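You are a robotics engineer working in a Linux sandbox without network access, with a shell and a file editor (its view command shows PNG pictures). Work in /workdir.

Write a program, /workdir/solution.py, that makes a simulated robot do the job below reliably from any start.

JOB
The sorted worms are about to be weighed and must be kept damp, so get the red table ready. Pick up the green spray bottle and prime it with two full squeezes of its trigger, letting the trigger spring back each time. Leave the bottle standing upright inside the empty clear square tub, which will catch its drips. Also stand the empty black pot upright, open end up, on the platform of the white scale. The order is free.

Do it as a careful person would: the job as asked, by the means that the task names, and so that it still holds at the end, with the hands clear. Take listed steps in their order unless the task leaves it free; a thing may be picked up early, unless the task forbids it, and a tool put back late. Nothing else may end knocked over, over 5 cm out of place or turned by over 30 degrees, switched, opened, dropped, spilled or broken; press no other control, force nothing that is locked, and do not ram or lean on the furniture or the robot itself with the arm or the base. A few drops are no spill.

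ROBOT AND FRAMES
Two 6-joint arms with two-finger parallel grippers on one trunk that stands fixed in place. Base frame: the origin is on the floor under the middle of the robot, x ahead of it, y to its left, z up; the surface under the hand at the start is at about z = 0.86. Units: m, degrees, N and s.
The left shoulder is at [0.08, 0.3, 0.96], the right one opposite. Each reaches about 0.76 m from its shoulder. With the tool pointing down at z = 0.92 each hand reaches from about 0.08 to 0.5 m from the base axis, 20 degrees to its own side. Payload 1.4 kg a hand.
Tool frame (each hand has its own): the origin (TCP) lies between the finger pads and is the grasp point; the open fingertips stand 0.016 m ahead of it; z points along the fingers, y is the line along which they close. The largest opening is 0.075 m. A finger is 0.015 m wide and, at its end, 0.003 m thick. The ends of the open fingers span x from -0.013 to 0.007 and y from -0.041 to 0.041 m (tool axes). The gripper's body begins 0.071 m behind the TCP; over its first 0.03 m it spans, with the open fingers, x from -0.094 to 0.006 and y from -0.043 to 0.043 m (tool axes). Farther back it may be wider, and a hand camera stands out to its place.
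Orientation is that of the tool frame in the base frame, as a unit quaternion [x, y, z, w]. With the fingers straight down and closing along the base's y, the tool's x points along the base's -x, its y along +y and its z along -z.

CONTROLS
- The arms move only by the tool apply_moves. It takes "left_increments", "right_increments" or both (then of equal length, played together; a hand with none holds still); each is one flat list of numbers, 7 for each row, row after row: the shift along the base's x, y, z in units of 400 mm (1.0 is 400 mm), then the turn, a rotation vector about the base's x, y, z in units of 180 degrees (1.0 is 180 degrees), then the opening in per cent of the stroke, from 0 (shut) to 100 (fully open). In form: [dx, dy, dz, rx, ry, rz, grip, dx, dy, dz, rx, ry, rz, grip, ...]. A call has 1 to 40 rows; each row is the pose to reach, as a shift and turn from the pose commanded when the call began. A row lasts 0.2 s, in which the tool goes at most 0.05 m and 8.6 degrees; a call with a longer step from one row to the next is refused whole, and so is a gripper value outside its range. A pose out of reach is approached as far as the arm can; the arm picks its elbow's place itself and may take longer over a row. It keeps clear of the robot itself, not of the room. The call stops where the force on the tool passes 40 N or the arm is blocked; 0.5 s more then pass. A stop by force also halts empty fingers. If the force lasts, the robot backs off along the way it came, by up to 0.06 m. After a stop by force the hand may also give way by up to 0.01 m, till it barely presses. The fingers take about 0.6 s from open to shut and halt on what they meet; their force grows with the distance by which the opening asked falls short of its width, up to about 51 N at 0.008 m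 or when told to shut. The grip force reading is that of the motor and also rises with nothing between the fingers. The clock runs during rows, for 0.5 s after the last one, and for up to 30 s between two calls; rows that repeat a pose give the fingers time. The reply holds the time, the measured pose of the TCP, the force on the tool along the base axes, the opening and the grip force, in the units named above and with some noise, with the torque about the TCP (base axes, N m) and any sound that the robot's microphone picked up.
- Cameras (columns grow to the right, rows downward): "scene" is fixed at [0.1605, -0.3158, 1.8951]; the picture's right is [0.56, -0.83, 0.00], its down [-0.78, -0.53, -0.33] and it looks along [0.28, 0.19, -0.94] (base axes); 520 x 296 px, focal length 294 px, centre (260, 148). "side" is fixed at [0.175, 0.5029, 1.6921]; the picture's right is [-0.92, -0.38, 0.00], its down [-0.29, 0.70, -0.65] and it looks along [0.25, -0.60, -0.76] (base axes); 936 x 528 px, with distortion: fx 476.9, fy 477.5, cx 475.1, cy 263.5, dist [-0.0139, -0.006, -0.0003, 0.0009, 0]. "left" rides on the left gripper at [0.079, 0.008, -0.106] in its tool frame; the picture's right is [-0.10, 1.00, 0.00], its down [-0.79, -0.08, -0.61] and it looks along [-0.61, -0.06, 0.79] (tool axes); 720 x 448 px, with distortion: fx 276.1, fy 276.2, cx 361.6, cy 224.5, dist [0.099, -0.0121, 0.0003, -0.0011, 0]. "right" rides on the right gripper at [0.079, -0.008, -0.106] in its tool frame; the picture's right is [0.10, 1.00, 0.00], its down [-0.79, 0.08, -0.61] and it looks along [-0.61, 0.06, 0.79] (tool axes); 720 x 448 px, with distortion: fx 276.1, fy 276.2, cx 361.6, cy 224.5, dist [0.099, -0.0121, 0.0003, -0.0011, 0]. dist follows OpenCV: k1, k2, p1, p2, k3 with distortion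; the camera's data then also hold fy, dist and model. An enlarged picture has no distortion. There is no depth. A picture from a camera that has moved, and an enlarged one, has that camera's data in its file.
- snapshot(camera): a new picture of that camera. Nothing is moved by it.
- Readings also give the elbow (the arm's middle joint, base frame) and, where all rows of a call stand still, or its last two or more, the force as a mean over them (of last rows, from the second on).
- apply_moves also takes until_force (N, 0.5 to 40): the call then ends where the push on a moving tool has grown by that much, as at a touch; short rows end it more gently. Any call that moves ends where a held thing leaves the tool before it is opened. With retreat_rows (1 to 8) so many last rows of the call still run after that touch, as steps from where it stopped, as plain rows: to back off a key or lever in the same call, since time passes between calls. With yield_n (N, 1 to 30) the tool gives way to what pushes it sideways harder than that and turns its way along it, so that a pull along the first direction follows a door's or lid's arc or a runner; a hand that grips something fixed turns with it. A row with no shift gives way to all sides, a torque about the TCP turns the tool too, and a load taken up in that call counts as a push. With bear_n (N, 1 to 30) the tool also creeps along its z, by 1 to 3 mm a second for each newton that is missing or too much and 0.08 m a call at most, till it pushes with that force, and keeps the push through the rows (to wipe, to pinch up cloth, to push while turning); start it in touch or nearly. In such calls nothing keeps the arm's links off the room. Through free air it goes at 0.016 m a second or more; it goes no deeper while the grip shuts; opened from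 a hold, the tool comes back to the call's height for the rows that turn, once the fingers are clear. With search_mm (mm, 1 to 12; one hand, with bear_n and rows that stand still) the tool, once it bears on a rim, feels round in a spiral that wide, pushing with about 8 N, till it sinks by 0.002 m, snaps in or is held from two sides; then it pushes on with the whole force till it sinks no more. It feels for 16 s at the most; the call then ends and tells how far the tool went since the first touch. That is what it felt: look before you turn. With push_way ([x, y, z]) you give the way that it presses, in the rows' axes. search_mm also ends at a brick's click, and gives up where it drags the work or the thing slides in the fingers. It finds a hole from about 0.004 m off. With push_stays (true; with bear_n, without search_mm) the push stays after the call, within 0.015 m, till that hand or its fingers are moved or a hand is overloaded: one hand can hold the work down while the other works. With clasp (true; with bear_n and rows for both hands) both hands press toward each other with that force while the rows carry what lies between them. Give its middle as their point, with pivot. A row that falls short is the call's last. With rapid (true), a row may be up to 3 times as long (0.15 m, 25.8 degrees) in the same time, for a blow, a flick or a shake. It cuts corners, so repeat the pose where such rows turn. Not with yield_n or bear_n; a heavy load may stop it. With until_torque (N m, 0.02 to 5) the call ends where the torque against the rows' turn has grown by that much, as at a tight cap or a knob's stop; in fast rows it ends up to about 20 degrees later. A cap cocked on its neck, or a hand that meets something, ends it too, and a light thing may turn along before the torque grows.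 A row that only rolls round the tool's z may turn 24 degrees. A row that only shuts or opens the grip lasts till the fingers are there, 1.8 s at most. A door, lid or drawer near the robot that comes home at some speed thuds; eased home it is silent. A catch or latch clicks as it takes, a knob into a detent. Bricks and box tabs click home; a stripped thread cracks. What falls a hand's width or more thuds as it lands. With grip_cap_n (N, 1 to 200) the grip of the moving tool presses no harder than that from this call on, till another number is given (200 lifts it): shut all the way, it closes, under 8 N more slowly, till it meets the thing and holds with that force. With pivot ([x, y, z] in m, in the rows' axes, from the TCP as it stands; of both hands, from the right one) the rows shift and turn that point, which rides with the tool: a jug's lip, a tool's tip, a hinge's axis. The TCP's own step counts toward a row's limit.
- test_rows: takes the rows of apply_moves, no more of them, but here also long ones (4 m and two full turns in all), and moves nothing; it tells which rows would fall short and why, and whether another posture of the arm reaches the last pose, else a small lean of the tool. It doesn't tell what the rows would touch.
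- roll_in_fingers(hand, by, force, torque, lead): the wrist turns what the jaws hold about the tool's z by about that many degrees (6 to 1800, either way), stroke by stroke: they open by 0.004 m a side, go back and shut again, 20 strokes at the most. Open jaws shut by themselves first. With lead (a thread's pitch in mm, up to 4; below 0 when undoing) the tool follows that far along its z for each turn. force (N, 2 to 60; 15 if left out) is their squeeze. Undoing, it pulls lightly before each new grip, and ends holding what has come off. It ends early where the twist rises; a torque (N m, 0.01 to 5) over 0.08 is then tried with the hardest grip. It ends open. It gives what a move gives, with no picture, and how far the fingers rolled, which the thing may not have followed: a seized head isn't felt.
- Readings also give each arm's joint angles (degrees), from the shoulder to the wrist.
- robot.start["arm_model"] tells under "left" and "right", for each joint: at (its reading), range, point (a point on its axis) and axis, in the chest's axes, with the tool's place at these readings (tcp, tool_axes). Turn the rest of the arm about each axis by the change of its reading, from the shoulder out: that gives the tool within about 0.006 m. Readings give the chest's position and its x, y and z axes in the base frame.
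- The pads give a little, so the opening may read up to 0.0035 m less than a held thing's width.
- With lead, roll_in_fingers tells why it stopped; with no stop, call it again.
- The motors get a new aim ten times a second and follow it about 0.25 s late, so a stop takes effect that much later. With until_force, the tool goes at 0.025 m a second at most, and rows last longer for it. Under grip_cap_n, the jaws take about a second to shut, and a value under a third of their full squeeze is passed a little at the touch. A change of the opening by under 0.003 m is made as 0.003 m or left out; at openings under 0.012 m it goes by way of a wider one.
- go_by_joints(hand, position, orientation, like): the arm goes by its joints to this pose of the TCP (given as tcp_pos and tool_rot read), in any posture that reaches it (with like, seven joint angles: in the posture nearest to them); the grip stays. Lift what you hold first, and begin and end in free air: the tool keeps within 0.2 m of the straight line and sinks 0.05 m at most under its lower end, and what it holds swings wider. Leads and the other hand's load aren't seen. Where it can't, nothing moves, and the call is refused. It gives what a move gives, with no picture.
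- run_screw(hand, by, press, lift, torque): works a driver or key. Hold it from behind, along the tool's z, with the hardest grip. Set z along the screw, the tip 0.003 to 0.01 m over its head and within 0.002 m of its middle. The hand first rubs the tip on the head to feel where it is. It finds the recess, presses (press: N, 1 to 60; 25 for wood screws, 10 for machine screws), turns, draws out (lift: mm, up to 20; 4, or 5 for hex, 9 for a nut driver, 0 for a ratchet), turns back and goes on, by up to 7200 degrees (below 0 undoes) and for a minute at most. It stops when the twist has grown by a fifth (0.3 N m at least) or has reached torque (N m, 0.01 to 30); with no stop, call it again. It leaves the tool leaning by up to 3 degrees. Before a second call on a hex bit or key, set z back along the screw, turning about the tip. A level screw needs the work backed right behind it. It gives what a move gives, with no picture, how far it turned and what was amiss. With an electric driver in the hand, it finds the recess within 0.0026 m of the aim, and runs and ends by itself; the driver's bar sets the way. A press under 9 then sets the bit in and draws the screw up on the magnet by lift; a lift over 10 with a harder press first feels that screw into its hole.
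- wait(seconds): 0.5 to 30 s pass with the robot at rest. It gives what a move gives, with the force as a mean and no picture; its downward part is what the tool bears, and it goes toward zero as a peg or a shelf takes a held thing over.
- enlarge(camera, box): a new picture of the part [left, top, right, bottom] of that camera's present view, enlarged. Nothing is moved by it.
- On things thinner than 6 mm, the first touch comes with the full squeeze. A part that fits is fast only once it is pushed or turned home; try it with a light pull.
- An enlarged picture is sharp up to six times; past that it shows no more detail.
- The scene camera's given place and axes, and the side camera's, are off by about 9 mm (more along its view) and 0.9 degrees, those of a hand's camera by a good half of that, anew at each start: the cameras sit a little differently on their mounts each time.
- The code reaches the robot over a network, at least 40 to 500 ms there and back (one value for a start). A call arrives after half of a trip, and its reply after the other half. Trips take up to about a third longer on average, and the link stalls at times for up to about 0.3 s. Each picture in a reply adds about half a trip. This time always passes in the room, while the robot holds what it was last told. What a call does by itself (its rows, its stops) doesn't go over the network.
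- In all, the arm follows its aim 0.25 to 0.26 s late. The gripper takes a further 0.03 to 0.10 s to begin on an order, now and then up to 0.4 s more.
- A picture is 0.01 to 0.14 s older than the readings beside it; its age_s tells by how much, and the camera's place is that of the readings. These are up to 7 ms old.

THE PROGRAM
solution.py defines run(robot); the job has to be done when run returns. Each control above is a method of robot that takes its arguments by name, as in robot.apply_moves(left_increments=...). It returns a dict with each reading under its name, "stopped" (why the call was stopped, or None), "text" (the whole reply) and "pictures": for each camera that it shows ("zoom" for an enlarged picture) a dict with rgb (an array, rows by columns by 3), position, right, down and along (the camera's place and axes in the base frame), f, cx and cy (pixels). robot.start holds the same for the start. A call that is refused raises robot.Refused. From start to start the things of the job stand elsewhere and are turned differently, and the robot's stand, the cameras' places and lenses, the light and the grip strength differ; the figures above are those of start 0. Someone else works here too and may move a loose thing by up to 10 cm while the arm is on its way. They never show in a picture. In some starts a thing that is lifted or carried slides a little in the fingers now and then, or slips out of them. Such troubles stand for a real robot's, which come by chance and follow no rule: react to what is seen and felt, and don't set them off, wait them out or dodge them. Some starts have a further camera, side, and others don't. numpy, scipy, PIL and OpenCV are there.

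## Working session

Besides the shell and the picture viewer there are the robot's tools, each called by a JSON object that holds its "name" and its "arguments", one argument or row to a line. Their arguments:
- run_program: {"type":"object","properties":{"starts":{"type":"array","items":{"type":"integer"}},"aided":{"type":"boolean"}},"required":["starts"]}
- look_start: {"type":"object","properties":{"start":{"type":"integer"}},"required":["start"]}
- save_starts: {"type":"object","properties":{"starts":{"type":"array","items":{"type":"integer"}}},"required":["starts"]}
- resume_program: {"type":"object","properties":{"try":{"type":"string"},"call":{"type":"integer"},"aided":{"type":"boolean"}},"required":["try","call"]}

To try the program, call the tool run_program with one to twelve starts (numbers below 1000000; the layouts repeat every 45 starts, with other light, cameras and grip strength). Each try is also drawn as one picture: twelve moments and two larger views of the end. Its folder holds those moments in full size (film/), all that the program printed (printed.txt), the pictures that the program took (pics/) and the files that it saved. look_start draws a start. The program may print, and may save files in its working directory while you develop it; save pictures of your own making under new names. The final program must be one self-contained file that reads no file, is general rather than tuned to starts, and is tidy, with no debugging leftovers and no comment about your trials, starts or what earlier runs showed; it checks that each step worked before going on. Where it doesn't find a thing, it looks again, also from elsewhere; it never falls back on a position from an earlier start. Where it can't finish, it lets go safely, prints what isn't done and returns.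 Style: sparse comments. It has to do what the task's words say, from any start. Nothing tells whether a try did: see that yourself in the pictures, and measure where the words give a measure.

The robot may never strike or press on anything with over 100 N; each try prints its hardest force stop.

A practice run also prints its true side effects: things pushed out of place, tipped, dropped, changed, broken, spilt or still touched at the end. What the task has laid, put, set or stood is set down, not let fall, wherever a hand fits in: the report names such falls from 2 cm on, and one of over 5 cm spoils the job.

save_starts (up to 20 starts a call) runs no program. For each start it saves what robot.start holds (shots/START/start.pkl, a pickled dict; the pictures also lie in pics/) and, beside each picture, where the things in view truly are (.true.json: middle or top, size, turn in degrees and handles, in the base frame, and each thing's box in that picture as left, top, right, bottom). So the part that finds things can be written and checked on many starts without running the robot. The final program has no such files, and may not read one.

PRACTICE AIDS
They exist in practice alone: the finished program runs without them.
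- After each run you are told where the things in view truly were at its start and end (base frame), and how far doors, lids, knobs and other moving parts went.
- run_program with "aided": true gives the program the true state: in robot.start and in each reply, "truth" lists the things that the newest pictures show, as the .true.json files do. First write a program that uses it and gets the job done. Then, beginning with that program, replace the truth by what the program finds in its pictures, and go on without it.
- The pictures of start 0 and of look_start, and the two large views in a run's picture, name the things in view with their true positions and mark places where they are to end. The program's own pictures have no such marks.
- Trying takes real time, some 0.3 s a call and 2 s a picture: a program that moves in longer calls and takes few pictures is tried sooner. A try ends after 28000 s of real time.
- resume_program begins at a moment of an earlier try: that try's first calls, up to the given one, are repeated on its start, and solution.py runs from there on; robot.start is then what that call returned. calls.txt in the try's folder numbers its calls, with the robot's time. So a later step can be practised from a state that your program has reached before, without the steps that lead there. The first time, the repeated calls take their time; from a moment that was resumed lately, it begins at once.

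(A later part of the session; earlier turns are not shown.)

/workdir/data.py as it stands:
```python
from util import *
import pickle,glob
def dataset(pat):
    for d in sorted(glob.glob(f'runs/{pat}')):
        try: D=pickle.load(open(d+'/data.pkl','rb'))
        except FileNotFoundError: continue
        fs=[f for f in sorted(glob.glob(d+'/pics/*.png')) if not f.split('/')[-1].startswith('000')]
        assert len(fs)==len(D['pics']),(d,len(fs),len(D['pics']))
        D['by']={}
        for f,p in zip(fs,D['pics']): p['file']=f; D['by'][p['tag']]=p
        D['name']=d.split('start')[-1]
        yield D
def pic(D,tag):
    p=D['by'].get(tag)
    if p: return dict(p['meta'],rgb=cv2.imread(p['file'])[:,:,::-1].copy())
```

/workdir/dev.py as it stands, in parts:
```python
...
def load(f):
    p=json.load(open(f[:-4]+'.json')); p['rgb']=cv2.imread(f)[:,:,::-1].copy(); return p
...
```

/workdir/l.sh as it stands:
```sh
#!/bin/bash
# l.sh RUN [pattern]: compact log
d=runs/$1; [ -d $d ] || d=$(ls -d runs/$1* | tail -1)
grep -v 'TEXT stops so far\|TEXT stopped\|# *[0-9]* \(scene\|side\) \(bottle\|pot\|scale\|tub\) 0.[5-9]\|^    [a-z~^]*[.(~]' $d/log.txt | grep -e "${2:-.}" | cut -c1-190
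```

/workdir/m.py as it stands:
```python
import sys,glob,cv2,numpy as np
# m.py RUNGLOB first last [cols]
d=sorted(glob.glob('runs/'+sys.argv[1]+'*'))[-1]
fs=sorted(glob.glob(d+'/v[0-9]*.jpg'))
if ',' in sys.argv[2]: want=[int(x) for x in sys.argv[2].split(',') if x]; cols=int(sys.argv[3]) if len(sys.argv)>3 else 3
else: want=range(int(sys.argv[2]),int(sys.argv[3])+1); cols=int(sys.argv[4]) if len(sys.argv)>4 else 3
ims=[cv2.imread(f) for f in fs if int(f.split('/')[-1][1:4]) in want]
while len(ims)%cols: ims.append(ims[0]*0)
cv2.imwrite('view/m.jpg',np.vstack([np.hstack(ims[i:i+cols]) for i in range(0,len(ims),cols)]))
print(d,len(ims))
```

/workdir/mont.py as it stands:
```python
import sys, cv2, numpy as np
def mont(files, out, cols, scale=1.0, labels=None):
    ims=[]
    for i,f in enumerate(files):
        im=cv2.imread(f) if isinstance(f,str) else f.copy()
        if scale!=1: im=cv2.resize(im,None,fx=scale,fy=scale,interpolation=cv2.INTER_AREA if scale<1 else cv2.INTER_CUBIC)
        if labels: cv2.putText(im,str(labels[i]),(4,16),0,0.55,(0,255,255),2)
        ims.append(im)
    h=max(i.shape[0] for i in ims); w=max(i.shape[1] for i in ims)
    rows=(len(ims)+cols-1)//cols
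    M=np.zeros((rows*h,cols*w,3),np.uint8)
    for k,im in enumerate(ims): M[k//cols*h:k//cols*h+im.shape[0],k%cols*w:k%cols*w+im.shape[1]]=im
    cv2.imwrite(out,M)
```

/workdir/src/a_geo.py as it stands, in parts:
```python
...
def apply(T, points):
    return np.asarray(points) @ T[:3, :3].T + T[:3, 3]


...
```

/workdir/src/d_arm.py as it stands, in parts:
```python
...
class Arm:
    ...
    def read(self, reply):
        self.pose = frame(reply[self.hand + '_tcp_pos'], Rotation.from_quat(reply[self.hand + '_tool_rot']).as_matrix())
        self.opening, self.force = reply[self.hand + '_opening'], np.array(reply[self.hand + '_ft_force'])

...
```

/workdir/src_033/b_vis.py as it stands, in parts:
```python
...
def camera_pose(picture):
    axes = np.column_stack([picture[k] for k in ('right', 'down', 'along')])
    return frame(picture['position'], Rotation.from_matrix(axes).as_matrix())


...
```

```bash
cd /workdir && cp -r src src_034; for s in 47 46 53 54 48 49 51 55 56 57 79 85; do echo == $s; ./l.sh 034_start$s 'Setback\|take' | cut -c1-90 ; done; ./l.sh 034_start46 | sed -n 4,48p
```

```text
== 47
34s take bottle right z0.142 a-120 p-9
106s take bottle right z0.143 a-80 p-0
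162s take bottle right z0.205 a0 p6
263s take pot left z0.148 a0 p45
== 46
36s take bottle right z0.142 a-70 p-9
109s take bottle right z0.205 a0 p15
Setback: the left camera does not see the bottle where it was
Setback: stopped in row 10 (left hand): the arm was blocked; the commanded pose is now the
200s take bottle right z0.205 a0 p15
Setback: the right hand does not get to its place on the bottle
235s take bottle right z0.205 a0 p15
Setback: the right hand does not get to its place on the bottle
276s take bottle left z0.143 a-70 p-0
Setback: the left camera does not see the bottle where it was
319s take bottle left z0.143 a-90 p-0
Setback: the left camera does not see the bottle where it was
362s take bottle right z0.205 a0 p15
Setback: the right hand does not get to its place on the bottle
424s take bottle right z0.205 a0 p15
Setback: the right hand does not get to its place on the bottle
521s take bottle right z0.143 a-70 p-0
Setback: the right camera does not see the bottle where it was
610s take bottle right z0.143 a-50 p-0
Setback: the right hand does not get to its place on the bottle
650s take bottle right z0.205 a0 p6
Setback: the right hand does not get to its place on the bottle
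691s take bottle right z0.205 a0 p6
Setback: the right hand does not get to its place on the bottle
727s take pot left z0.144 a0 p22
== 53
34s take bottle right z0.142 a40 p-9
90s take bottle right z0.205 a0 p6
246s take pot left z0.146 a0 p32
== 54
36s take bottle left z0.205 a0 p15
92s take bottle right z0.205 a0 p6
201s take pot left z0.148 a0 p45
== 48
31s take bottle right z0.143 a-160 p-0
98s take bottle left z0.205 a-180 p25
149s take bottle right z0.205 a0 p15
247s take pot left z0.146 a0 p32
== 49
35s take bottle right z0.143 a70 p-0
85s take bottle right z0.205 a0 p15
187s take pot left z0.144 a0 p22
243s take pot left z0.146 a0 p16
== 51
37s take bottle left z0.205 a-180 p5
102s take bottle right z0.205 a0 p15
210s take pot left z0.146 a0 p16
Setback: no place in reach for the pot
301s take pot left z0.146 a0 p16
== 55
33s take bottle right z0.205 a0 p6
Setback: the right camera does not see the bottle where it was
63s take bottle right z0.205 a0 p6
Setback: the right camera does not see the bottle where it was
85s take bottle right z0.143 a-70 p-0
136s take bottle right z0.205 a0 p15
  OUT OF REACH ["left hand out of reach, approached as far as the arm can: row 1 (row 1: t
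251s take pot left z0.148 a0 p45
== 56
47s take bottle left z0.205 a0 p6
104s take bottle right z0.205 a0 p15
196s take pot left z0.148 a0 p45
== 57
32s take bottle right z0.205 a0 p15
147s take pot left z0.144 a0 p22
== 79
35s take bottle right z0.205 a0 p-5
91s take bottle right z0.205 a0 p15
Setback: stopped in row 9 (right hand): the held thing left the tool; the commanded pose i
138s take bottle right z0.205 a0 p15
Setback: stopped in row 7 (right hand): the held thing left the tool; the commanded pose i
178s take bottle right z0.205 a0 p15
282s take pot left z0.144 a-15 p22
== 85
41s take bottle right z0.142 a90 p-9
111s take bottle right z0.205 a0 p6
249s take pot left z0.146 a0 p32
20s calibrate right 0.9158 [-0.3  2.4 -0.8]
20s observe {bottle:(0.818,-0.189,0.860 y80 t0) pot:(0.479,0.337,0.860 y-4 t0) scale:(0.732,0.090,0.860 y104 t0) tub:(0.527,-0.441,0.860 y10 t0)} {bottle:1 pot:1 scale:1 tub:1}
   #5 track bottle 0.67 (0.833,-0.179,0.879 y83 t4) d[15.3  9.6 18.6]
   #6 scene align bottle 0.60 (0.816,-0.187,0.863 y80 t0) d[-1.5 -0.3  3.2]
36s align scene bottle 0.5972 [ 7.4 15.3  0. ]
36s observe {bottle:(0.825,-0.173,0.860 y83 t0) pot:(0.486,0.353,0.860 y-4 t0) scale:(0.740,0.105,0.860 y104 t0) tub:(0.534,-0.426,0.860 y10 t0)} {}
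36s take bottle right z0.142 a-70 p-9
   #7 track bottle 0.58 (0.823,-0.184,0.879 y80 t4) d[-10.   -5.5   0.6]
   #8 track bottle 0.38 (0.821,-0.183,0.876 y80 t4) d[-1.5  1.1 -3.4]
57s grasp error [-1.2  1.9 -3.4] [-0.3  0.8 -0.1]
   #9 track bottle 0.42 (0.822,-0.184,0.877 y79 t4) d[ 0.4 -1.2  1.1]
65s grasp error [-0.4 -2.   0.8] [ 0.3 -0.4 -0.7]
67s shut 0.0279
    truth water [0.824, -0.173, 0.972] -100.0 0 [0.86, 1.085]
   #10 track bottle 0.37 (0.822,-0.184,0.877 y79 t4) d[0.  0.9 0.1]
67s load 0.0279 [1.6 0.7 0.2] [-0.3 -0.1  0.2]
   #11 scene align bottle 0.58 (0.816,-0.187,0.864 y80 t0) d[ 1.7 -0.8  3.6]
67s align scene bottle 0.5785 [-2.7 10.1  0. ]
67s observe {bottle:(0.814,-0.178,0.860 y79 t0) pot:(0.476,0.347,0.860 y-4 t0) scale:(0.730,0.100,0.860 y104 t0) tub:(0.524,-0.431,0.860 y10 t0)} {scale:1 tub:1}
    truth water [0.74, -0.188, 0.973] -150.0 3 [0.858, 1.089]
   #14 track bottle 0.34 (0.717,-0.194,0.872 y29 t4) d[ 0.4  0.1 -0.6]
79s load 0.0279 [-0.  -0.1 -0.6] [ 0.1 -0.2 -0.3]
84s lower -6 [-2.  -4.7 -6.5] [ 0.3  0.2 -1.2] [5.2 3.1 0.2]
85s lower -14 [-2.2 -4.6 -7.7] [ 0.4  0.1 -1.2] [0.9 0.  2.9]
87s lower -22 [-2.9 -5.  -8.4] [ 0.6 -0.5 -1.2] [-6.9 -3.7  3.1]
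88s lower -30 [-3.1 -5.3 -9. ] [ 0.9 -1.5 -1.4] [-3.6 -1.2  3.9]
92s let go [-0.1 -1.6  1.5]
101s observe {bottle:(0.725,-0.192,0.860 y29 t0) pot:(0.476,0.347,0.860 y-3 t0) scale:(0.730,0.100,0.860 y104 t0) tub:(0.524,-0.431,0.860 y10 t0)} {bottle:1 pot:1 scale:1 tub:1}
    truth water [0.741, -0.192, 0.972] -150.0 0 [0.86, 1.085]
   #19 track bottle 0.56 (0.746,-0.196,0.875 y30 t5) d[21.6 -4.2 15.3]
   #20 scene align bottle 0.59 (0.727,-0.202,0.860 y29 t0) d[ 1.9 -0.5  0.4]
109s align scene bottle 0.5942 [ 2.2 10.8  0. ]
109s observe {bottle:(0.729,-0.191,0.860 y30 t0) pot:(0.481,0.348,0.860 y-3 t0) scale:(0.735,0.100,0.860 y104 t0) tub:(0.529,-0.430,0.860 y10 t0)} {}
109s take bottle right z0.205 a0 p15
   #21 track bottle 0.53 (0.751,-0.198,0.877 y30 t6) d[ 4.7 -1.7  1.3]
   #22 track bottle 0.45 (0.751,-0.194,0.874 y31 t6) d[-0.4  3.8 -2.8]
120s grasp error [-0.2  2.2 -3. ] [0.6 0.3 0.3]
   #23 track bottle 0.47 (0.751,-0.193,0.874 y30 t6) d[0.6 1.2 0.3]
122s grasp error [ 0.   0.4 -0.3] [ 0.   0.2 -0.4]
124s shut 0.0239
   #24 track bottle 0.49 (0.751,-0.195,0.874 y31 t6) d[-1.5 -2.1  0.5]
124s load 0.0239 [-0.8 -0.9  0.6] [-0.3  0.3  0.7]
   #25 scene align bottle 0.51 (0.727,-0.202,0.861 y28 t1) d[ 0.9 -3.   1.1]
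124s align scene bottle 0.506 [1.  7.1 0. ]
124s observe {bottle:(0.728,-0.195,0.860 y31 t1) pot:(0.479,0.344,0.860 y-3 t0) scale:(0.733,0.097,0.860 y104 t0) tub:(0.527,-0.434,0.860 y10 t0)} {scale:1 tub:1}
```

```bash
cd /workdir && ./l.sh 034_start46 | sed -n 49,112p | cut -c1-150; for s in 49 51 55; do echo == $s; ./l.sh 034_start$s | grep -B9 'Setback' | cut -c1-190| head -24; done
```

```text
    truth water [0.68, -0.145, 0.974] -122.0 2 [0.859, 1.088]
   #28 track bottle 0.48 (0.695,-0.146,0.873 y59 t8) d[-2.2 -3.1 -1.4]
132s load 0.0239 [-0.8 -0.2 -1. ] [-0.6  0.6 -0.3]
    truth water [0.673, -0.143, 1.021] -122.0 3 [0.907, 1.136]
   #29 track bottle 0.48 (0.688,-0.146,0.921 y59 t8) d[-1.3 -1.9 -0.3]
136s load 0.0239 [ 0.5 -0.  -0.1] [-0.6  0.4 -0.1]
    truth water [0.669, -0.139, 1.003] -121.0 4 [0.888, 1.119]
   #30 track bottle 0.55 (0.684,-0.139,0.854 y61 t5) d[ 22.7  12.4 -35.6]
   #31 track bottle 0.52 (0.673,-0.135,0.861 y60 t8) d[-10.8   3.1   7.5]
    truth water [0.675, -0.141, 1.012] -121.0 4 [0.896, 1.128]
   #32 track bottle 0.07 (0.679,-0.132,0.859 y60 t8) d[ 5.8  3.7 -2.3]
Setback: the left camera does not see the bottle where it was
157s let go [ 1.   0.8 -1.3]
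  STOPPED stopped in row 10 (left hand): the arm was blocked; the commanded pose is now the measured one
Setback: stopped in row 10 (left hand): the arm was blocked; the commanded pose is now the measured one
177s lower -6 [ 6.4 -1.3 -5.8] [ 0.1  0.4 -0.6] [-0.3  0.3  5.7]
179s lower -14 [ 6.7 -0.6 -6.3] [ 0.4 -0.1 -0.3] [0.7 0.1 8.6]
181s lower -22 [ 6.5  0.7 -7. ] [ 0.9 -0.9  0.3] [-4.  -0.2  8.3]
184s let go [  3.3  -1.  -25.7]
192s observe {bottle:(0.663,-0.140,0.860 y59 t0) pot:(0.480,0.344,0.860 y-9 t0) scale:(0.733,0.097,0.860 y104 t0) tub:(0.528,-0.434,0.860 y10 t0)} {bo
    truth water [0.673, -0.134, 0.972] -120.0 0 [0.86, 1.085]
   #37 track bottle 0.61 (0.679,-0.140,0.869 y62 t5) d[15.7  0.2  8.8]
   #38 scene align bottle 0.61 (0.662,-0.147,0.861 y59 t0) d[ 2.5 -4.   1.4]
200s align scene bottle 0.6089 [-1.8 11.5  0. ]
200s observe {bottle:(0.661,-0.136,0.860 y62 t0) pot:(0.477,0.349,0.860 y-9 t0) scale:(0.730,0.101,0.860 y104 t0) tub:(0.525,-0.430,0.860 y10 t0)} {}
200s take bottle right z0.205 a0 p15
   #39 track bottle 0.63 (0.678,-0.151,0.865 y61 t6) d[ -1.5 -11.4  -3.7]
   #40 track bottle 0.62 (0.677,-0.153,0.865 y61 t6) d[-0.5 -1.5  0.2]
   #41 track bottle 0.62 (0.677,-0.153,0.865 y61 t6) d[-0.3 -0.3  0. ]
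   #42 track bottle 0.49 (0.680,-0.144,0.869 y60 t5) d[3.  8.9 3.4]
212s grasp error [-0.5 11.2 43. ] [ 0.8 -6.   1.2]
   #43 track bottle 0.52 (0.681,-0.142,0.870 y60 t5) d[1.6 1.8 1.3]
214s grasp error [-3.4  5.2 40.1] [ 0.8 -6.3  1.4]
   #44 track bottle 0.50 (0.680,-0.143,0.870 y60 t5) d[-1.  -0.9  0.3]
215s grasp error [-5.9  4.3 46.1] [ 0.  -6.5  1.3]
   #45 track bottle 0.50 (0.680,-0.143,0.870 y60 t5) d[-0.8  0.1  0. ]
217s grasp error [-5.3  4.  48.8] [ 0.4 -7.   2. ]
Setback: the right hand does not get to its place on the bottle
219s let go [  4.8  -3.7 -48.5]
228s observe {bottle:(0.661,-0.136,0.860 y59 t0) pot:(0.477,0.349,0.860 y-7 t0) scale:(0.731,0.101,0.860 y104 t0) tub:(0.525,-0.430,0.860 y10 t0)} {bo
   #50 track bottle 0.62 (0.679,-0.139,0.869 y62 t5) d[18.7 -3.7  9. ]
   #51 scene align bottle 0.61 (0.662,-0.147,0.861 y59 t0) d[-0.9  0.3  1.5]
235s align scene bottle 0.6113 [-1.3 11.6  0. ]
235s observe {bottle:(0.661,-0.135,0.860 y62 t0) pot:(0.477,0.349,0.860 y-7 t0) scale:(0.731,0.101,0.860 y104 t0) tub:(0.525,-0.429,0.860 y10 t0)} {}
235s take bottle right z0.205 a0 p15
   #52 track bottle 0.63 (0.677,-0.151,0.865 y61 t6) d[ -1.9 -11.6  -4.3]
   #53 track bottle 0.59 (0.676,-0.155,0.865 y61 t6) d[-1.  -4.3  0.3]
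   #54 track bottle 0.59 (0.676,-0.155,0.865 y61 t6) d[-0.2  0.1  0.1]
   #55 track bottle 0.47 (0.679,-0.147,0.866 y61 t5) d[2.4 8.1 1. ]
247s grasp error [-0.8 11.1 41.6] [ 0.5 -5.9  1.9]
   #56 track bottle 0.51 (0.680,-0.144,0.869 y60 t5) d[1.6 3.7 3.3]
248s grasp error [-3.5  8.  43.9] [ 0.5 -6.1  1.4]
   #57 track bottle 0.54 (0.681,-0.142,0.869 y60 t5) d[0.9 1.7 0.1]
250s grasp error [-3.7  4.3 40.9] [ 0.7 -6.7  1.7]
   #58 track bottle 0.52 (0.681,-0.141,0.870 y60 t5) d[0.4 0.5 0.1]
252s grasp error [-3.9  3.7 40.2] [ 0.8 -6.7  1.5]
Setback: the right hand does not get to its place on the bottle
253s let go [  3.8  -3.8 -40.1]
262s observe {bottle:(0.661,-0.136,0.860 y59 t0) pot:(0.478,0.349,0.860 y-6 t0) scale:(0.731,0.101,0.860 y104 t0) tub:(0.525,-0.429,0.860 y10 t0)} {bo
   #63 track bottle 0.61 (0.671,-0.111,0.830 y57 t4) d[  9.8  24.8 -30. ]
   #64 scene align bottle 0.60 (0.662,-0.146,0.862 y59 t0) d[-0.6 -0.6  1.8]
276s align scene bottle 0.601 [12.9 26.7  0. ]
276s observe {bottle:(0.675,-0.120,0.860 y57 t0) pot:(0.492,0.364,0.860 y-6 t0) scale:(0.745,0.116,0.860 y104 t0) tub:(0.540,-0.414,0.860 y10 t0)} {}
276s take bottle left z0.143 a-70 p-0
== 49
== 51
   #53 scene align pot 0.39 (0.770,0.120,0.949 y-29 t9) d[-7.5 -7.1 -0.5]
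242s align scene pot 0.3925 [ 8.4 -0.8  0. ]
242s observe {bottle:(0.531,-0.294,0.864 y41 t0) pot:(0.778,0.119,0.949 y-28 t11) scale:(0.764,0.158,0.860 y-99 t0) tub:(0.521,-0.287,0.860 y19 t0)} {scale:1}
    truth black [0.767, 0.159, 0.974] 61.0 2 [0.894, 1.053]
   #55 track pot 0.57 (0.805,0.142,0.959 y-34 t12) d[23.9 -4.  14.3]
248s load 0.0086 [2.7 4.7 7.5] [-1.4 -7.2 -3.5]
   #56 scene align pot 0.43 (0.766,0.150,0.946 y-33 t6) d[-3.4  0.4  1.5]
248s align scene pot 0.4309 [46.2 -1.9  0. ]
248s observe {bottle:(0.568,-0.295,0.864 y41 t0) pot:(0.813,0.149,0.944 y-34 t13) scale:(0.802,0.157,0.860 y-99 t0) tub:(0.559,-0.289,0.860 y19 t0)} {scale:1}
Setback: no place in reach for the pot
== 55
21s calibrate right 0.9532 [ 4.1  1.5 -6.6]
21s observe {bottle:(0.651,-0.062,0.860 y78 t0) pot:(0.508,0.338,0.859 y-5 t0) scale:(0.461,0.093,0.861 y-126 t0) tub:(0.507,-0.248,0.859 y24 t0)} {bottle:1 pot:1 scale:1 tub:1}
   #5 track bottle 0.65 (0.657,-0.065,0.869 y81 t5) d[ 6.  -2.9  9.4]
   #6 scene align bottle 0.77 (0.654,-0.062,0.854 y78 t1) d[ 6.9 -0.7 -6. ]
33s align scene bottle 0.7698 [-10.8   7.2   0. ]
33s observe {bottle:(0.640,-0.054,0.860 y81 t0) pot:(0.497,0.345,0.859 y-5 t0) scale:(0.451,0.100,0.861 y-126 t0) tub:(0.496,-0.240,0.859 y24 t0)} {}
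33s take bottle right z0.205 a0 p6
   #7 track bottle 0.62 (0.673,-0.072,0.887 y77 t9) d[16.7 -7.7 18.1]
   #8 track bottle 0.11 (0.669,-0.079,0.889 y78 t10) d[-4.4 -7.   1.7]
Setback: the right camera does not see the bottle where it was
47s let go [-0.9  0.9  0.9]
56s observe {bottle:(0.640,-0.054,0.859 y78 t0) pot:(0.497,0.345,0.859 y-7 t0) scale:(0.451,0.100,0.861 y-126 t0) tub:(0.496,-0.240,0.859 y24 t0)} {bottle:1 pot:1 scale:1 tub:1}
   #13 track bottle 0.63 (0.656,-0.064,0.870 y81 t6) d[16.4 -9.8 10.8]
   #14 scene align bottle 0.76 (0.654,-0.062,0.854 y78 t1) d[ 3.4 -0.5 -5.8]
63s align scene bottle 0.7628 [-11.1   7.3   0. ]
63s observe {bottle:(0.640,-0.054,0.860 y81 t0) pot:(0.497,0.345,0.859 y-7 t0) scale:(0.450,0.100,0.861 y-126 t0) tub:(0.496,-0.240,0.859 y24 t0)} {}
63s take bottle right z0.205 a0 p6
   #15 track bottle 0.28 (0.673,-0.066,0.870 y80 t8) d[16.6 -1.4  0.2]
Setback: the right camera does not see the bottle where it was
```

```bash
cd /workdir && python3 m.py 034_start46 30,31,32,41,42,45 3 && cp view/m.jpg view/m1.jpg; cat mv.py; python3 mv.py 034_start46 136 222 | cut -c1-200; grep -n 'TEXT' runs/034_start46/log.txt | grep -v 'stops so far' | cut -c1-250 | head
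```

```text
runs/034_start46 6
import sys,pickle,glob,numpy as np
np.set_printoptions(precision=1,suppress=True,linewidth=220)
d=sorted(glob.glob('runs/'+sys.argv[1]+'*'))[-1]
for m in pickle.load(open(d+'/moves.pkl','rb')):
    if float(sys.argv[2])<=m['t']<=float(sys.argv[3]):
        print(f"{m['t']:.1f} {m['hand'][0]} n{m['n']} w{m['w']:.1f} read",m['read'],'aim-read',m['aim']-m['read'],'err',(m['pose'][:3,3]-m['goal'][:3,3])*1000,'F',m['force'],'lev',m['lever']*100)
136.0 r n9 w6.0 read [  2.   41.2  37.7  23.9  54.9 -16.3] aim-read [ 0.  -1.4 -1.8 -4.7  1.4  0.5] err [ 1.5 -2.9 12. ] F [ 2.3  0.4 -2.8] lev [58.7 41.3 16.6]
137.8 r n2 w6.0 read [  2.   41.5  38.6  22.   55.1 -15.3] aim-read [-0.1 -2.3 -0.9 -5.4  1.5  0.5] err [ 3.6 -1.6  8.4] F [ 5.5  0.1 -3.7] lev [58.9 41.4 16.6]
138.9 r n2 w6.0 read [  2.   41.5  41.   20.9  55.8 -14.8] aim-read [-0.1 -2.5 -1.5 -5.   1.6  0.4] err [ 1.5 -0.2 -5.7] F [ 6.5  0.2 -3.2] lev [58.7 41.2 16.2]
146.6 l n34 w0.0 read [-38.8  35.9  80.5 -31.9   8.3   0.3] aim-read [ 0.2  0.4 -0.2 -0.9 -0.4  0.3] err [-1.9 -0.  -0.8] F [-6.2  5.1  0.4] lev [62.2 46.8 24.2]
150.0 l n10 w0.0 read [-36.6  55.1  49.9 -17.5   7.3   2.1] aim-read [ 0.1  0.8 -0.8  0.9  0.   0.3] err [-2.1 -0.3  6.7] F [-3.   1.2  0.5] lev [70.1 48.4 24. ]
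151.2 l n2 w0.0 read [-36.5  56.   49.  -16.7   7.2   2.1] aim-read [ 0.1  0.6 -0.5  0.4  0.1  0.4] err [ 0.3 -0.2 -0.6] F [-6.3  3.4  0.3] lev [70.3 48.4 24. ]
153.8 l n6 w0.0 read [-36.3  73.9  11.9   9.4   6.6   2.6] aim-read [ 0.2 -0.7 -0.6 -1.7  0.  -0.2] err [ -2.7   0.1 -27.1] F [ 0.2 -0.8 -0.6] lev [73.9 48.6 23.4]
154.9 l n2 w0.0 read [-36.2  74.8  11.1  13.7   6.8   3. ] aim-read [ 0.2 -2.6 -1.2 -5.6 -0.2 -0.8] err [ -5.    4.8 -48.6] F [10.9 -9.1 -4.3] lev [73.5 48.  22.8]
156.8 l n3 w0.0 read [-36.1  74.5   8.    9.4   6.6   2.7] aim-read [ 0.1 -2.3  1.9 -1.3 -0.  -0.5] err [ 1.   0.8 -1.3] F [ 8.6 -6.1 -1.6] lev [74.2 48.7 23.7]
160.1 l n10 w0.0 read [-36.7  41.9  67.3 -20.3   7.1   2.7] aim-read [-0.4  1.5 -3.1  2.9  0.6 -0.5] err [ 1.2  6.4 21.3] F [-5.8  5.2 -3.3] lev [65.4 47.8 24. ]
169.3 l n35 w0.0 read [ 80.1 -26.5  92.3  54.2  -0.1  -0.1] aim-read [-0.1  0.2  0.3 -0.4  0.2  0.1] err [-0.4 -1.4  1.7] F [-0.7  0.1  3.2] lev [29.9 41.6 18.6]
170.8 r n2 w6.0 read [  1.7  42.9  42.4  22.5  54.8 -14.7] aim-read [ 0.1 -3.4 -3.9 -6.8  1.9 -0. ] err [  2.3  -4.  -29.5] F [-14.2  -0.6  -8.6] lev [58.9 40.9 15.7]
173.8 r n11 w6.0 read [  1.7  42.5  46.8  13.7  55.7 -13.9] aim-read [ 0.1 -3.7 -0.4 -5.3  1.  -0.9] err [ 6.6 -1.9 -2.2] F [8.9 0.2 3.1] lev [59.3 41.5 16.2]
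177.3 r n14 w0.0 read [  1.7  42.9  46.7  13.8  56.3 -14.3] aim-read [ 0.1 -1.6  2.9 -1.3  0.4 -0.4] err [ 6.4 -1.3  0.2] F [-0.3  0.3  5.7] lev [59.3 41.3 16.1]
179.0 r n4 w0.0 read [  1.7  42.9  47.3  12.4  56.5 -13.9] aim-read [ 0.1 -1.6  3.9 -1.6  0.2 -0.8] err [ 6.7 -0.6  7.7] F [0.7 0.1 8.6] lev [59.3 41.3 16.1]
180.7 r n4 w0.0 read [  1.7  42.9  48.5   9.8  57.3 -13.3] aim-read [ 0.1 -1.4  4.3 -0.7 -0.5 -1.5] err [ 6.5  0.7 15. ] F [-4.  -0.2  8.3] lev [59.3 41.3 16.1]
182.2 r n4 w0.0 read [  1.6  44.5  45.2  12.1  57.7 -12.9] aim-read [ 0.1 -1.6  3.3 -2.3 -0.4 -0.3] err [3.5 0.1 0.9] F [-3.6 -0.1  5.5] lev [59.6 41.1 15.9]
184.0 r n3 w0.0 read [  1.6  45.9  46.1  13.8  57.2 -12.9] aim-read [ 0.1 -3.   2.4 -4.1  0.1 -0.4] err [  3.3  -1.  -25.7] F [-1.   0.1  2.5] lev [59.6 40.6 15.4]
186.5 r n9 w0.0 read [ -6.   38.5  60.5  14.4  63.4 -18.3] aim-read [-0.3 -5.4  2.  -5.7  1.6  1.4] err [  7.9  -0.6 -51.8] F [7.  1.  0.9] lev [54.5 38.  13.1]
192.5 r n24 w0.0 read [-79.8 -25.7 100.9  48.8   0.3   5.7] aim-read [-0.2 -0.6 -8.3  4.9 -0.3 -5.7] err [  7.1  -2.9 -48.1] F [-0.1 -3.4  0.7] lev [30.4 41.9 17.5]
200.3 r n21 w0.0 read [ -5.3  30.3  45.9  70.9  35.9 -36.3] aim-read [-0.2 -1.6 -5.9  4.2  2.8 -4.2] err [  3.8  -3.8 -44. ] F [-6.7  1.  -4.7] lev [47.  33.7  9.2]
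204.3 r n7 w0.0 read [ -4.1  37.9  51.4  36.4  58.7 -31.2] aim-read [ 0.1 -3.6  0.4 -3.8  2.5  0.3] err [  3.5  -5.5 -42.5] F [-7.1  0.7 -2.5] lev [53.9 37.6 12.4]
206.0 r n2 w0.0 read [ -4.1  37.9  51.5  36.9  57.8 -31.8] aim-read [-0.1 -4.   0.4 -2.   2.  -1.1] err [  5.2  -2.5 -41.4] F [1.5 0.  2.1] lev [53.9 37.7 12.5]
207.7 r n2 w0.0 read [ -4.1  38.2  50.4  38.9  57.7 -32.9] aim-read [-0.  -3.6 -0.2 -1.8  2.1 -1.3] err [  3.8  -3.3 -41.5] F [-11.6   1.5  -2.7] lev [53.8 37.5 12.3]
209.4 r n2 w0.0 read [ -4.   38.3  50.1  39.3  57.4 -33.1] aim-read [-0.1 -3.7 -0.1 -1.9  1.9 -1. ] err [  3.9  -2.8 -41.7] F [-7.2  0.  -1.6] lev [53.9 37.5 12.3]
211.9 r n9 w0.0 read [  3.7  49.   33.9  38.5  51.2 -26. ] aim-read [ 0.2 -3.5  0.5 -2.1  1.2 -1.2] err [  3.7  -4.2 -39.5] F [-4.7 -0.6 -1.6] lev [59.4 39.5 14.4]
213.7 r n2 w0.0 read [  4.5  50.5  30.5  39.6  50.3 -24.9] aim-read [ 0.2 -4.   1.9 -3.4  1.4 -0.8] err [  4.4  -3.8 -38.9] F [ 2.1 -0.4  1.2] lev [60.  39.6 14.7]
215.3 r n2 w0.0 read [  4.5  50.9  31.4  38.   50.3 -23.9] aim-read [ 0.3 -4.3  0.9 -2.2  1.1 -1.4] err [  5.5  -4.2 -45.8] F [5.1 0.  1.5] lev [60.2 39.7 14.7]
216.9 r n2 w0.0 read [  4.7  50.7  31.7  38.4  49.6 -23.9] aim-read [ 0.2 -4.4  0.6 -2.3  1.3 -1.4] err [  4.8  -3.8 -48.7] F [-4.7 -1.6 -2.4] lev [60.2 39.7 14.7]
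218.8 r n3 w0.0 read [  4.7  50.7  31.7  38.4  49.6 -23.9] aim-read [ 0.2 -4.4  0.7 -2.4  1.3 -1.4] err [  4.8  -3.7 -48.5] F [-3.8 -0.3 -2.1] lev [60.2 39.7 14.7]
221.3 r n9 w0.0 read [ -2.4  39.2  49.8  37.6  55.1 -30.2] aim-read [-0.5 -4.9  0.3 -2.3  2.7 -1.2] err [  6.3  -0.3 -53.2] F [4.8 0.  0.4] lev [54.7 38.  12.8]
76:  TEXT stopped in row 10 (left hand): the arm was blocked; the commanded pose is now the measured one
```

View /workdir/view/m1.jpg

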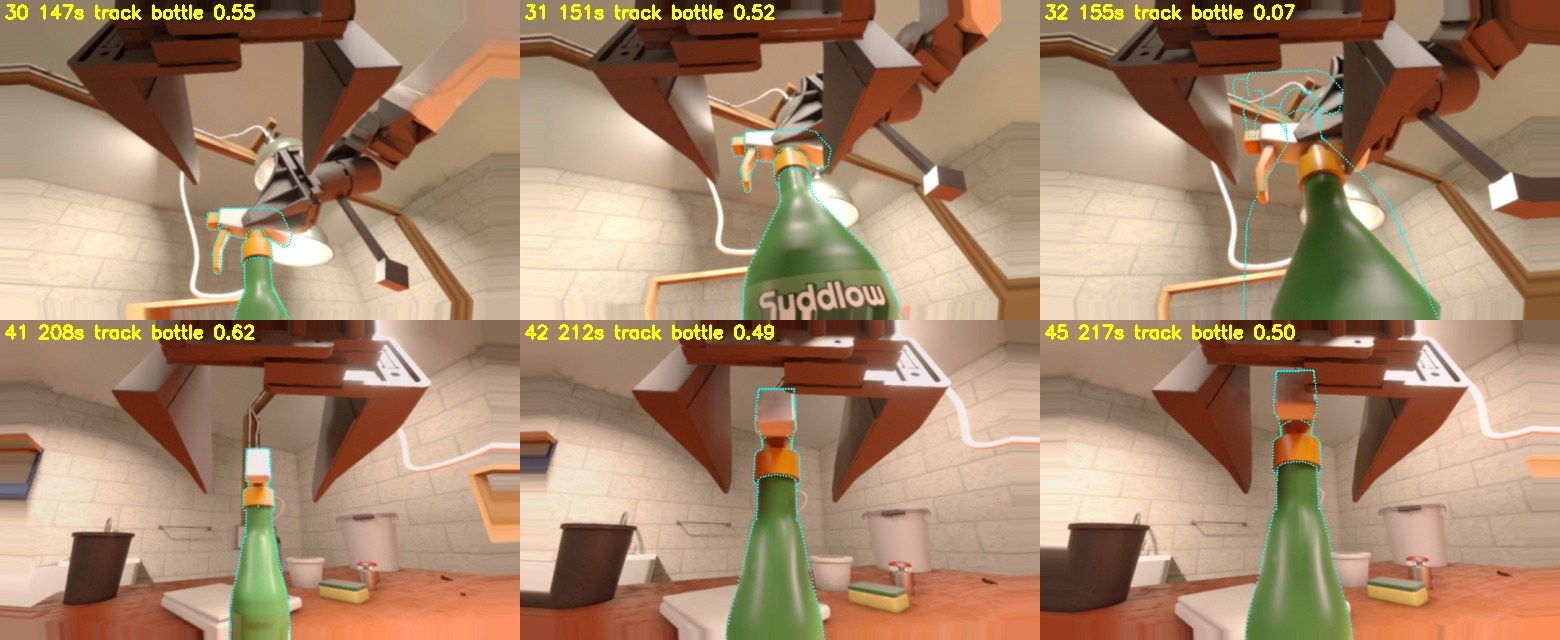

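```bash
cd /workdir && python3 - <<'E'
from dev import *
for run,nums in (('034_start46',(31,32)),('034_start55',(7,8,15))):
    M=pickle.load(open(f'runs/{run}/moves.pkl','rb'))
    for k in nums:
        v=pickle.load(open(f'runs/{run}/v{k:03d}.pkl','rb')); p=v['picture']; C=camera_pose(p)
        best=min(M,key=lambda m:norm(apply(m['pose'],[.079,0,-.106])-C[:3,3]))
        print(run,k,'age',p.get('age_s'),best['t'],(apply(inv(best['pose']),C[:3,3])*1000).round(1))
E
python3 mv.py 034_start55 30 75 | cut -c1-200; python3 m.py 034_start55 7,8,15 3; sed -n '1,3p' runs/034_start46/calls.txt | cut -c1-300
```

```text
034_start46 31 age 0.035 151.2 [  79.8    6.8 -105.5]
034_start46 32 age 0.052 154.9 [  71.8    7.3 -102.4]
034_start55 7 age 0.02 37.1 [  80.7   -6.8 -106.8]
034_start55 8 age 0.032 41.5 [  82.2   -5.7 -104.2]
034_start55 15 age 0.032 37.1 [  80.6   -9.7 -105.4]
33.4 r n22 w0.0 read [  5.   27.1  41.1  73.   31.3 -33.2] aim-read [ 0.1  0.9 -0.8  0.5  0.3 -0.5] err [-1.4 -1.6  3. ] F [-10.8  -0.5  -7.5] lev [46.9 34.9 11.4]
37.1 r n9 w0.0 read [  1.5  54.1  18.4  52.   75.7 -40.2] aim-read [-0.1  0.7 -0.5  1.2  0.3  0.2] err [1.2 0.4 4.7] F [-12.6   0.8  -4.1] lev [55.3 33.9  9.9]
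39.1 r n5 w0.0 read [  1.6  47.2  30.4  41.2  73.1 -36.7] aim-read [-0.  -0.6  0.3  0.4 -0.5 -0.3] err [ 0.9  0.9 -2.7] F [ 9.7 -1.3  2.8] lev [55.2 35.9 11.2]
41.5 r n9 w0.0 read [  9.5  53.2  21.8  33.7  65.5 -27.3] aim-read [ 0.3  1.5 -2.4  2.3 -0.4 -0.2] err [-0.9 -2.2  5.4] F [-9.8 -1.4 -3.9] lev [59.5 38.4 14. ]
42.5 r n2 w0.0 read [  9.8  55.2  19.7  35.6  65.1 -27.3] aim-read [ 0.2  0.4 -1.4  1.4 -0.3 -0.3] err [ 1.4  0.6 -6.4] F [11.   1.5  2.2] lev [59.9 38.2 13.8]
43.6 r n2 w0.0 read [  9.8  55.1  19.5  36.3  65.2 -27.5] aim-read [ 0.2  0.3 -2.1  1.5 -0.3 -0.2] err [ 0.2  0.1 -5.9] F [-3.7 -0.5 -1.6] lev [59.7 38.1 13.8]
44.6 r n2 w0.0 read [  9.8  54.6  17.3  37.2  65.3 -27.4] aim-read [ 0.2  1.1 -1.1  1.2 -0.4 -0.4] err [-2.1 -0.  12.9] F [-6.7 -1.6 -2.1] lev [59.5 38.  14. ]
45.6 r n2 w0.0 read [  9.9  55.   18.4  37.1  65.1 -27.7] aim-read [ 0.1  0.4  0.6 -0.6 -0.3 -0.2] err [-0.9  0.9  1. ] F [0.2 0.3 1.6] lev [59.7 38.1 13.9]
47.1 r n3 w0.0 read [  9.9  55.2  17.9  37.5  65.2 -27.8] aim-read [ 0.1  0.1  1.1 -0.9 -0.4 -0.1] err [-0.9  0.9  0.9] F [-0.1 -0.1  1.7] lev [59.7 38.  13.8]
49.6 r n9 w0.0 read [  2.   48.2  30.2  41.7  71.6 -36.7] aim-read [-0.2 -1.2  0.5  0.3  0.6 -0.6] err [  4.9   3.  -14. ] F [ 3.2  1.8 -0.7] lev [55.8 36.1 11.4]
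56.0 r n27 w0.0 read [-79.5 -25.8  92.8  53.5   0.2  -0.5] aim-read [-0.4 -0.5 -0.2  0.2 -0.2  0.5] err [ 2.9 -1.4 -3.5] F [ 1.2  0.8 -1.9] lev [30.2 41.7 18.5]
63.2 r n22 w0.0 read [  5.8  24.7  44.8  71.5  31.2 -32.9] aim-read [ 0.2  0.7 -0.5  0.5  0.2 -0.4] err [-0.5 -1.7  2.9] F [-11.6  -1.1  -7.6] lev [46.2 35.2 11.5]
67.1 r n9 w0.0 read [  1.6  56.4  12.2  56.3  75.7 -41.2] aim-read [-0.2 -0.3  2.6 -0.8  0.6  0.5] err [ 1.1  1.2 10.1] F [-10.2   1.9  -1.7] lev [55.3 33.3  9.9]
74.3 r n27 w0.0 read [-79.6 -25.9  93.3  53.1   0.   -0.3] aim-read [-0.3 -0.4 -0.7  0.7 -0.   0.3] err [ 2.2 -2.1 -5. ] F [ 1.9 -2.   1.5] lev [30.2 41.8 18.5]
runs/034_start55 3
1 8.1 s apply_moves
2 11.9 s apply_moves
3 12.2 s snapshot
```

View /workdir/view/m.jpg

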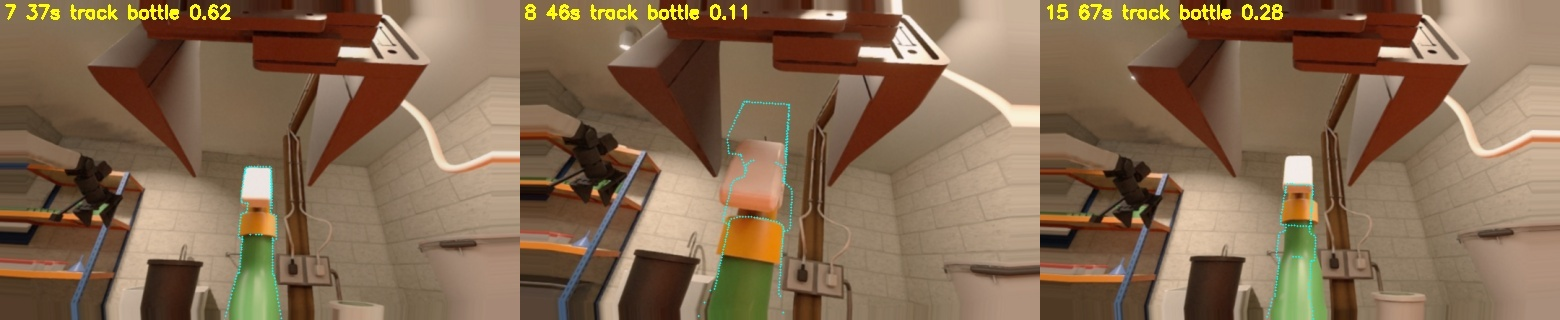

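```bash
cd /workdir && python3 - <<'E'
import glob,re,numpy as np
out=[]
for f in sorted(glob.glob('runs/03[1-4]*/log.txt')):
    L=open(f).read(); 
    if 'take pot' not in L: continue
    part=L[L.rindex('take pot'):]
    tr=re.findall(r'truth black \[([\d.]+), ([-\d.]+), [\d.]+\] \S+ (\d+) \[([\d.]+)',part)
    out.append(f[5:-8].replace('start','')+':'+','.join(f'{(float(z)-.86)*1000:.0f}' for x,y,t,z in tr[-3:])+(f'@{tr[-1][0]}' if tr else ''))
print(' | '.join(out))
out=[]
for f in sorted(glob.glob('runs/03[1-4]*/log.txt')):
    L=open(f).read(); 
    tr=[float(z) for z in re.findall(r'truth water \[[\d.]+, [-\d.]+, [\d.]+\] \S+ \d+ \[([\d.]+)',L)]
    out.append(f'{(max(tr)-.939)*1000:.0f}')
print(' '.join(out))
E
```

```text
031_10:0,-11,56@0.466 | 031_11:0,17,47@0.593 | 031_15:0,22,59@0.575 | 031_16:0,-3,60@0.496 | 031_17:0,13,45@0.426 | 031_18:-1,17,64@0.686 | 031_20:0,-6,63@0.665 | 031_22:-1,20,57@0.623 | 031_24:0,12,25@0.622 | 031_26:-2,13,55@0.653 | 031_28:0,19,61@0.68 | 031_37:-1,-4,61@0.746 | 032_15:0,20,56@0.569 | 032_29:0,5,59@0.463 | 032_32:28,62,-32@0.525 | 032_33:-1,-5,52@0.68 | 032_36:0,10,32@0.531 | 032_38:-1,19,64@0.642 | 032_41:-1,20,32@0.486 | 032_43:-1,-10,51@0.754 | 032_47:0,16,58@0.586 | 032_58:-1,4,60@0.543 | 032_60:0,-7,51@0.57 | 032_82:-5,11,44@0.756 | 033_0:0,-10,44@0.488 | 033_14:-1,-8,43@0.629 | 033_21:-1,-5,58@0.676 | 033_27:0,20,21@0.447 | 033_31:-1,22,51@0.501 | 033_32:-1,-1,53@0.744 | 033_42:62,39,51@0.756 | 033_44:-1,-12,56@0.753 | 033_47:0,-8,48@0.582 | 033_50:-2,16,67@0.641 | 033_77:0,6,36@0.743 | 033_92:0,-9,55@0.588 | 034_46:0,-11,81@0.707 | 034_47:0,0,55@0.582 | 034_48:0,19,62@0.643 | 034_49:29,39,64@0.689 | 034_51:0,-7,56@0.764 | 034_53:0,-8,55@0.547 | 034_54:-1,15,60@0.611 | 034_55:-9,37,33@0.477 | 034_56:0,-4,61@0.594 | 034_57:0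,-1,69@0.678 | 034_79:0,9,49@0.738 | 034_85:-2,21,60@0.507
29 22 27 21 18 39 27 25 26 29 36 26 44 33 31 24 19 35 25 29 30 32 26 26 27 27 19 28 27 32 27 21 -43 28 25 29 -32 29 36 25 30 30 40 26 28 26 25 27
```

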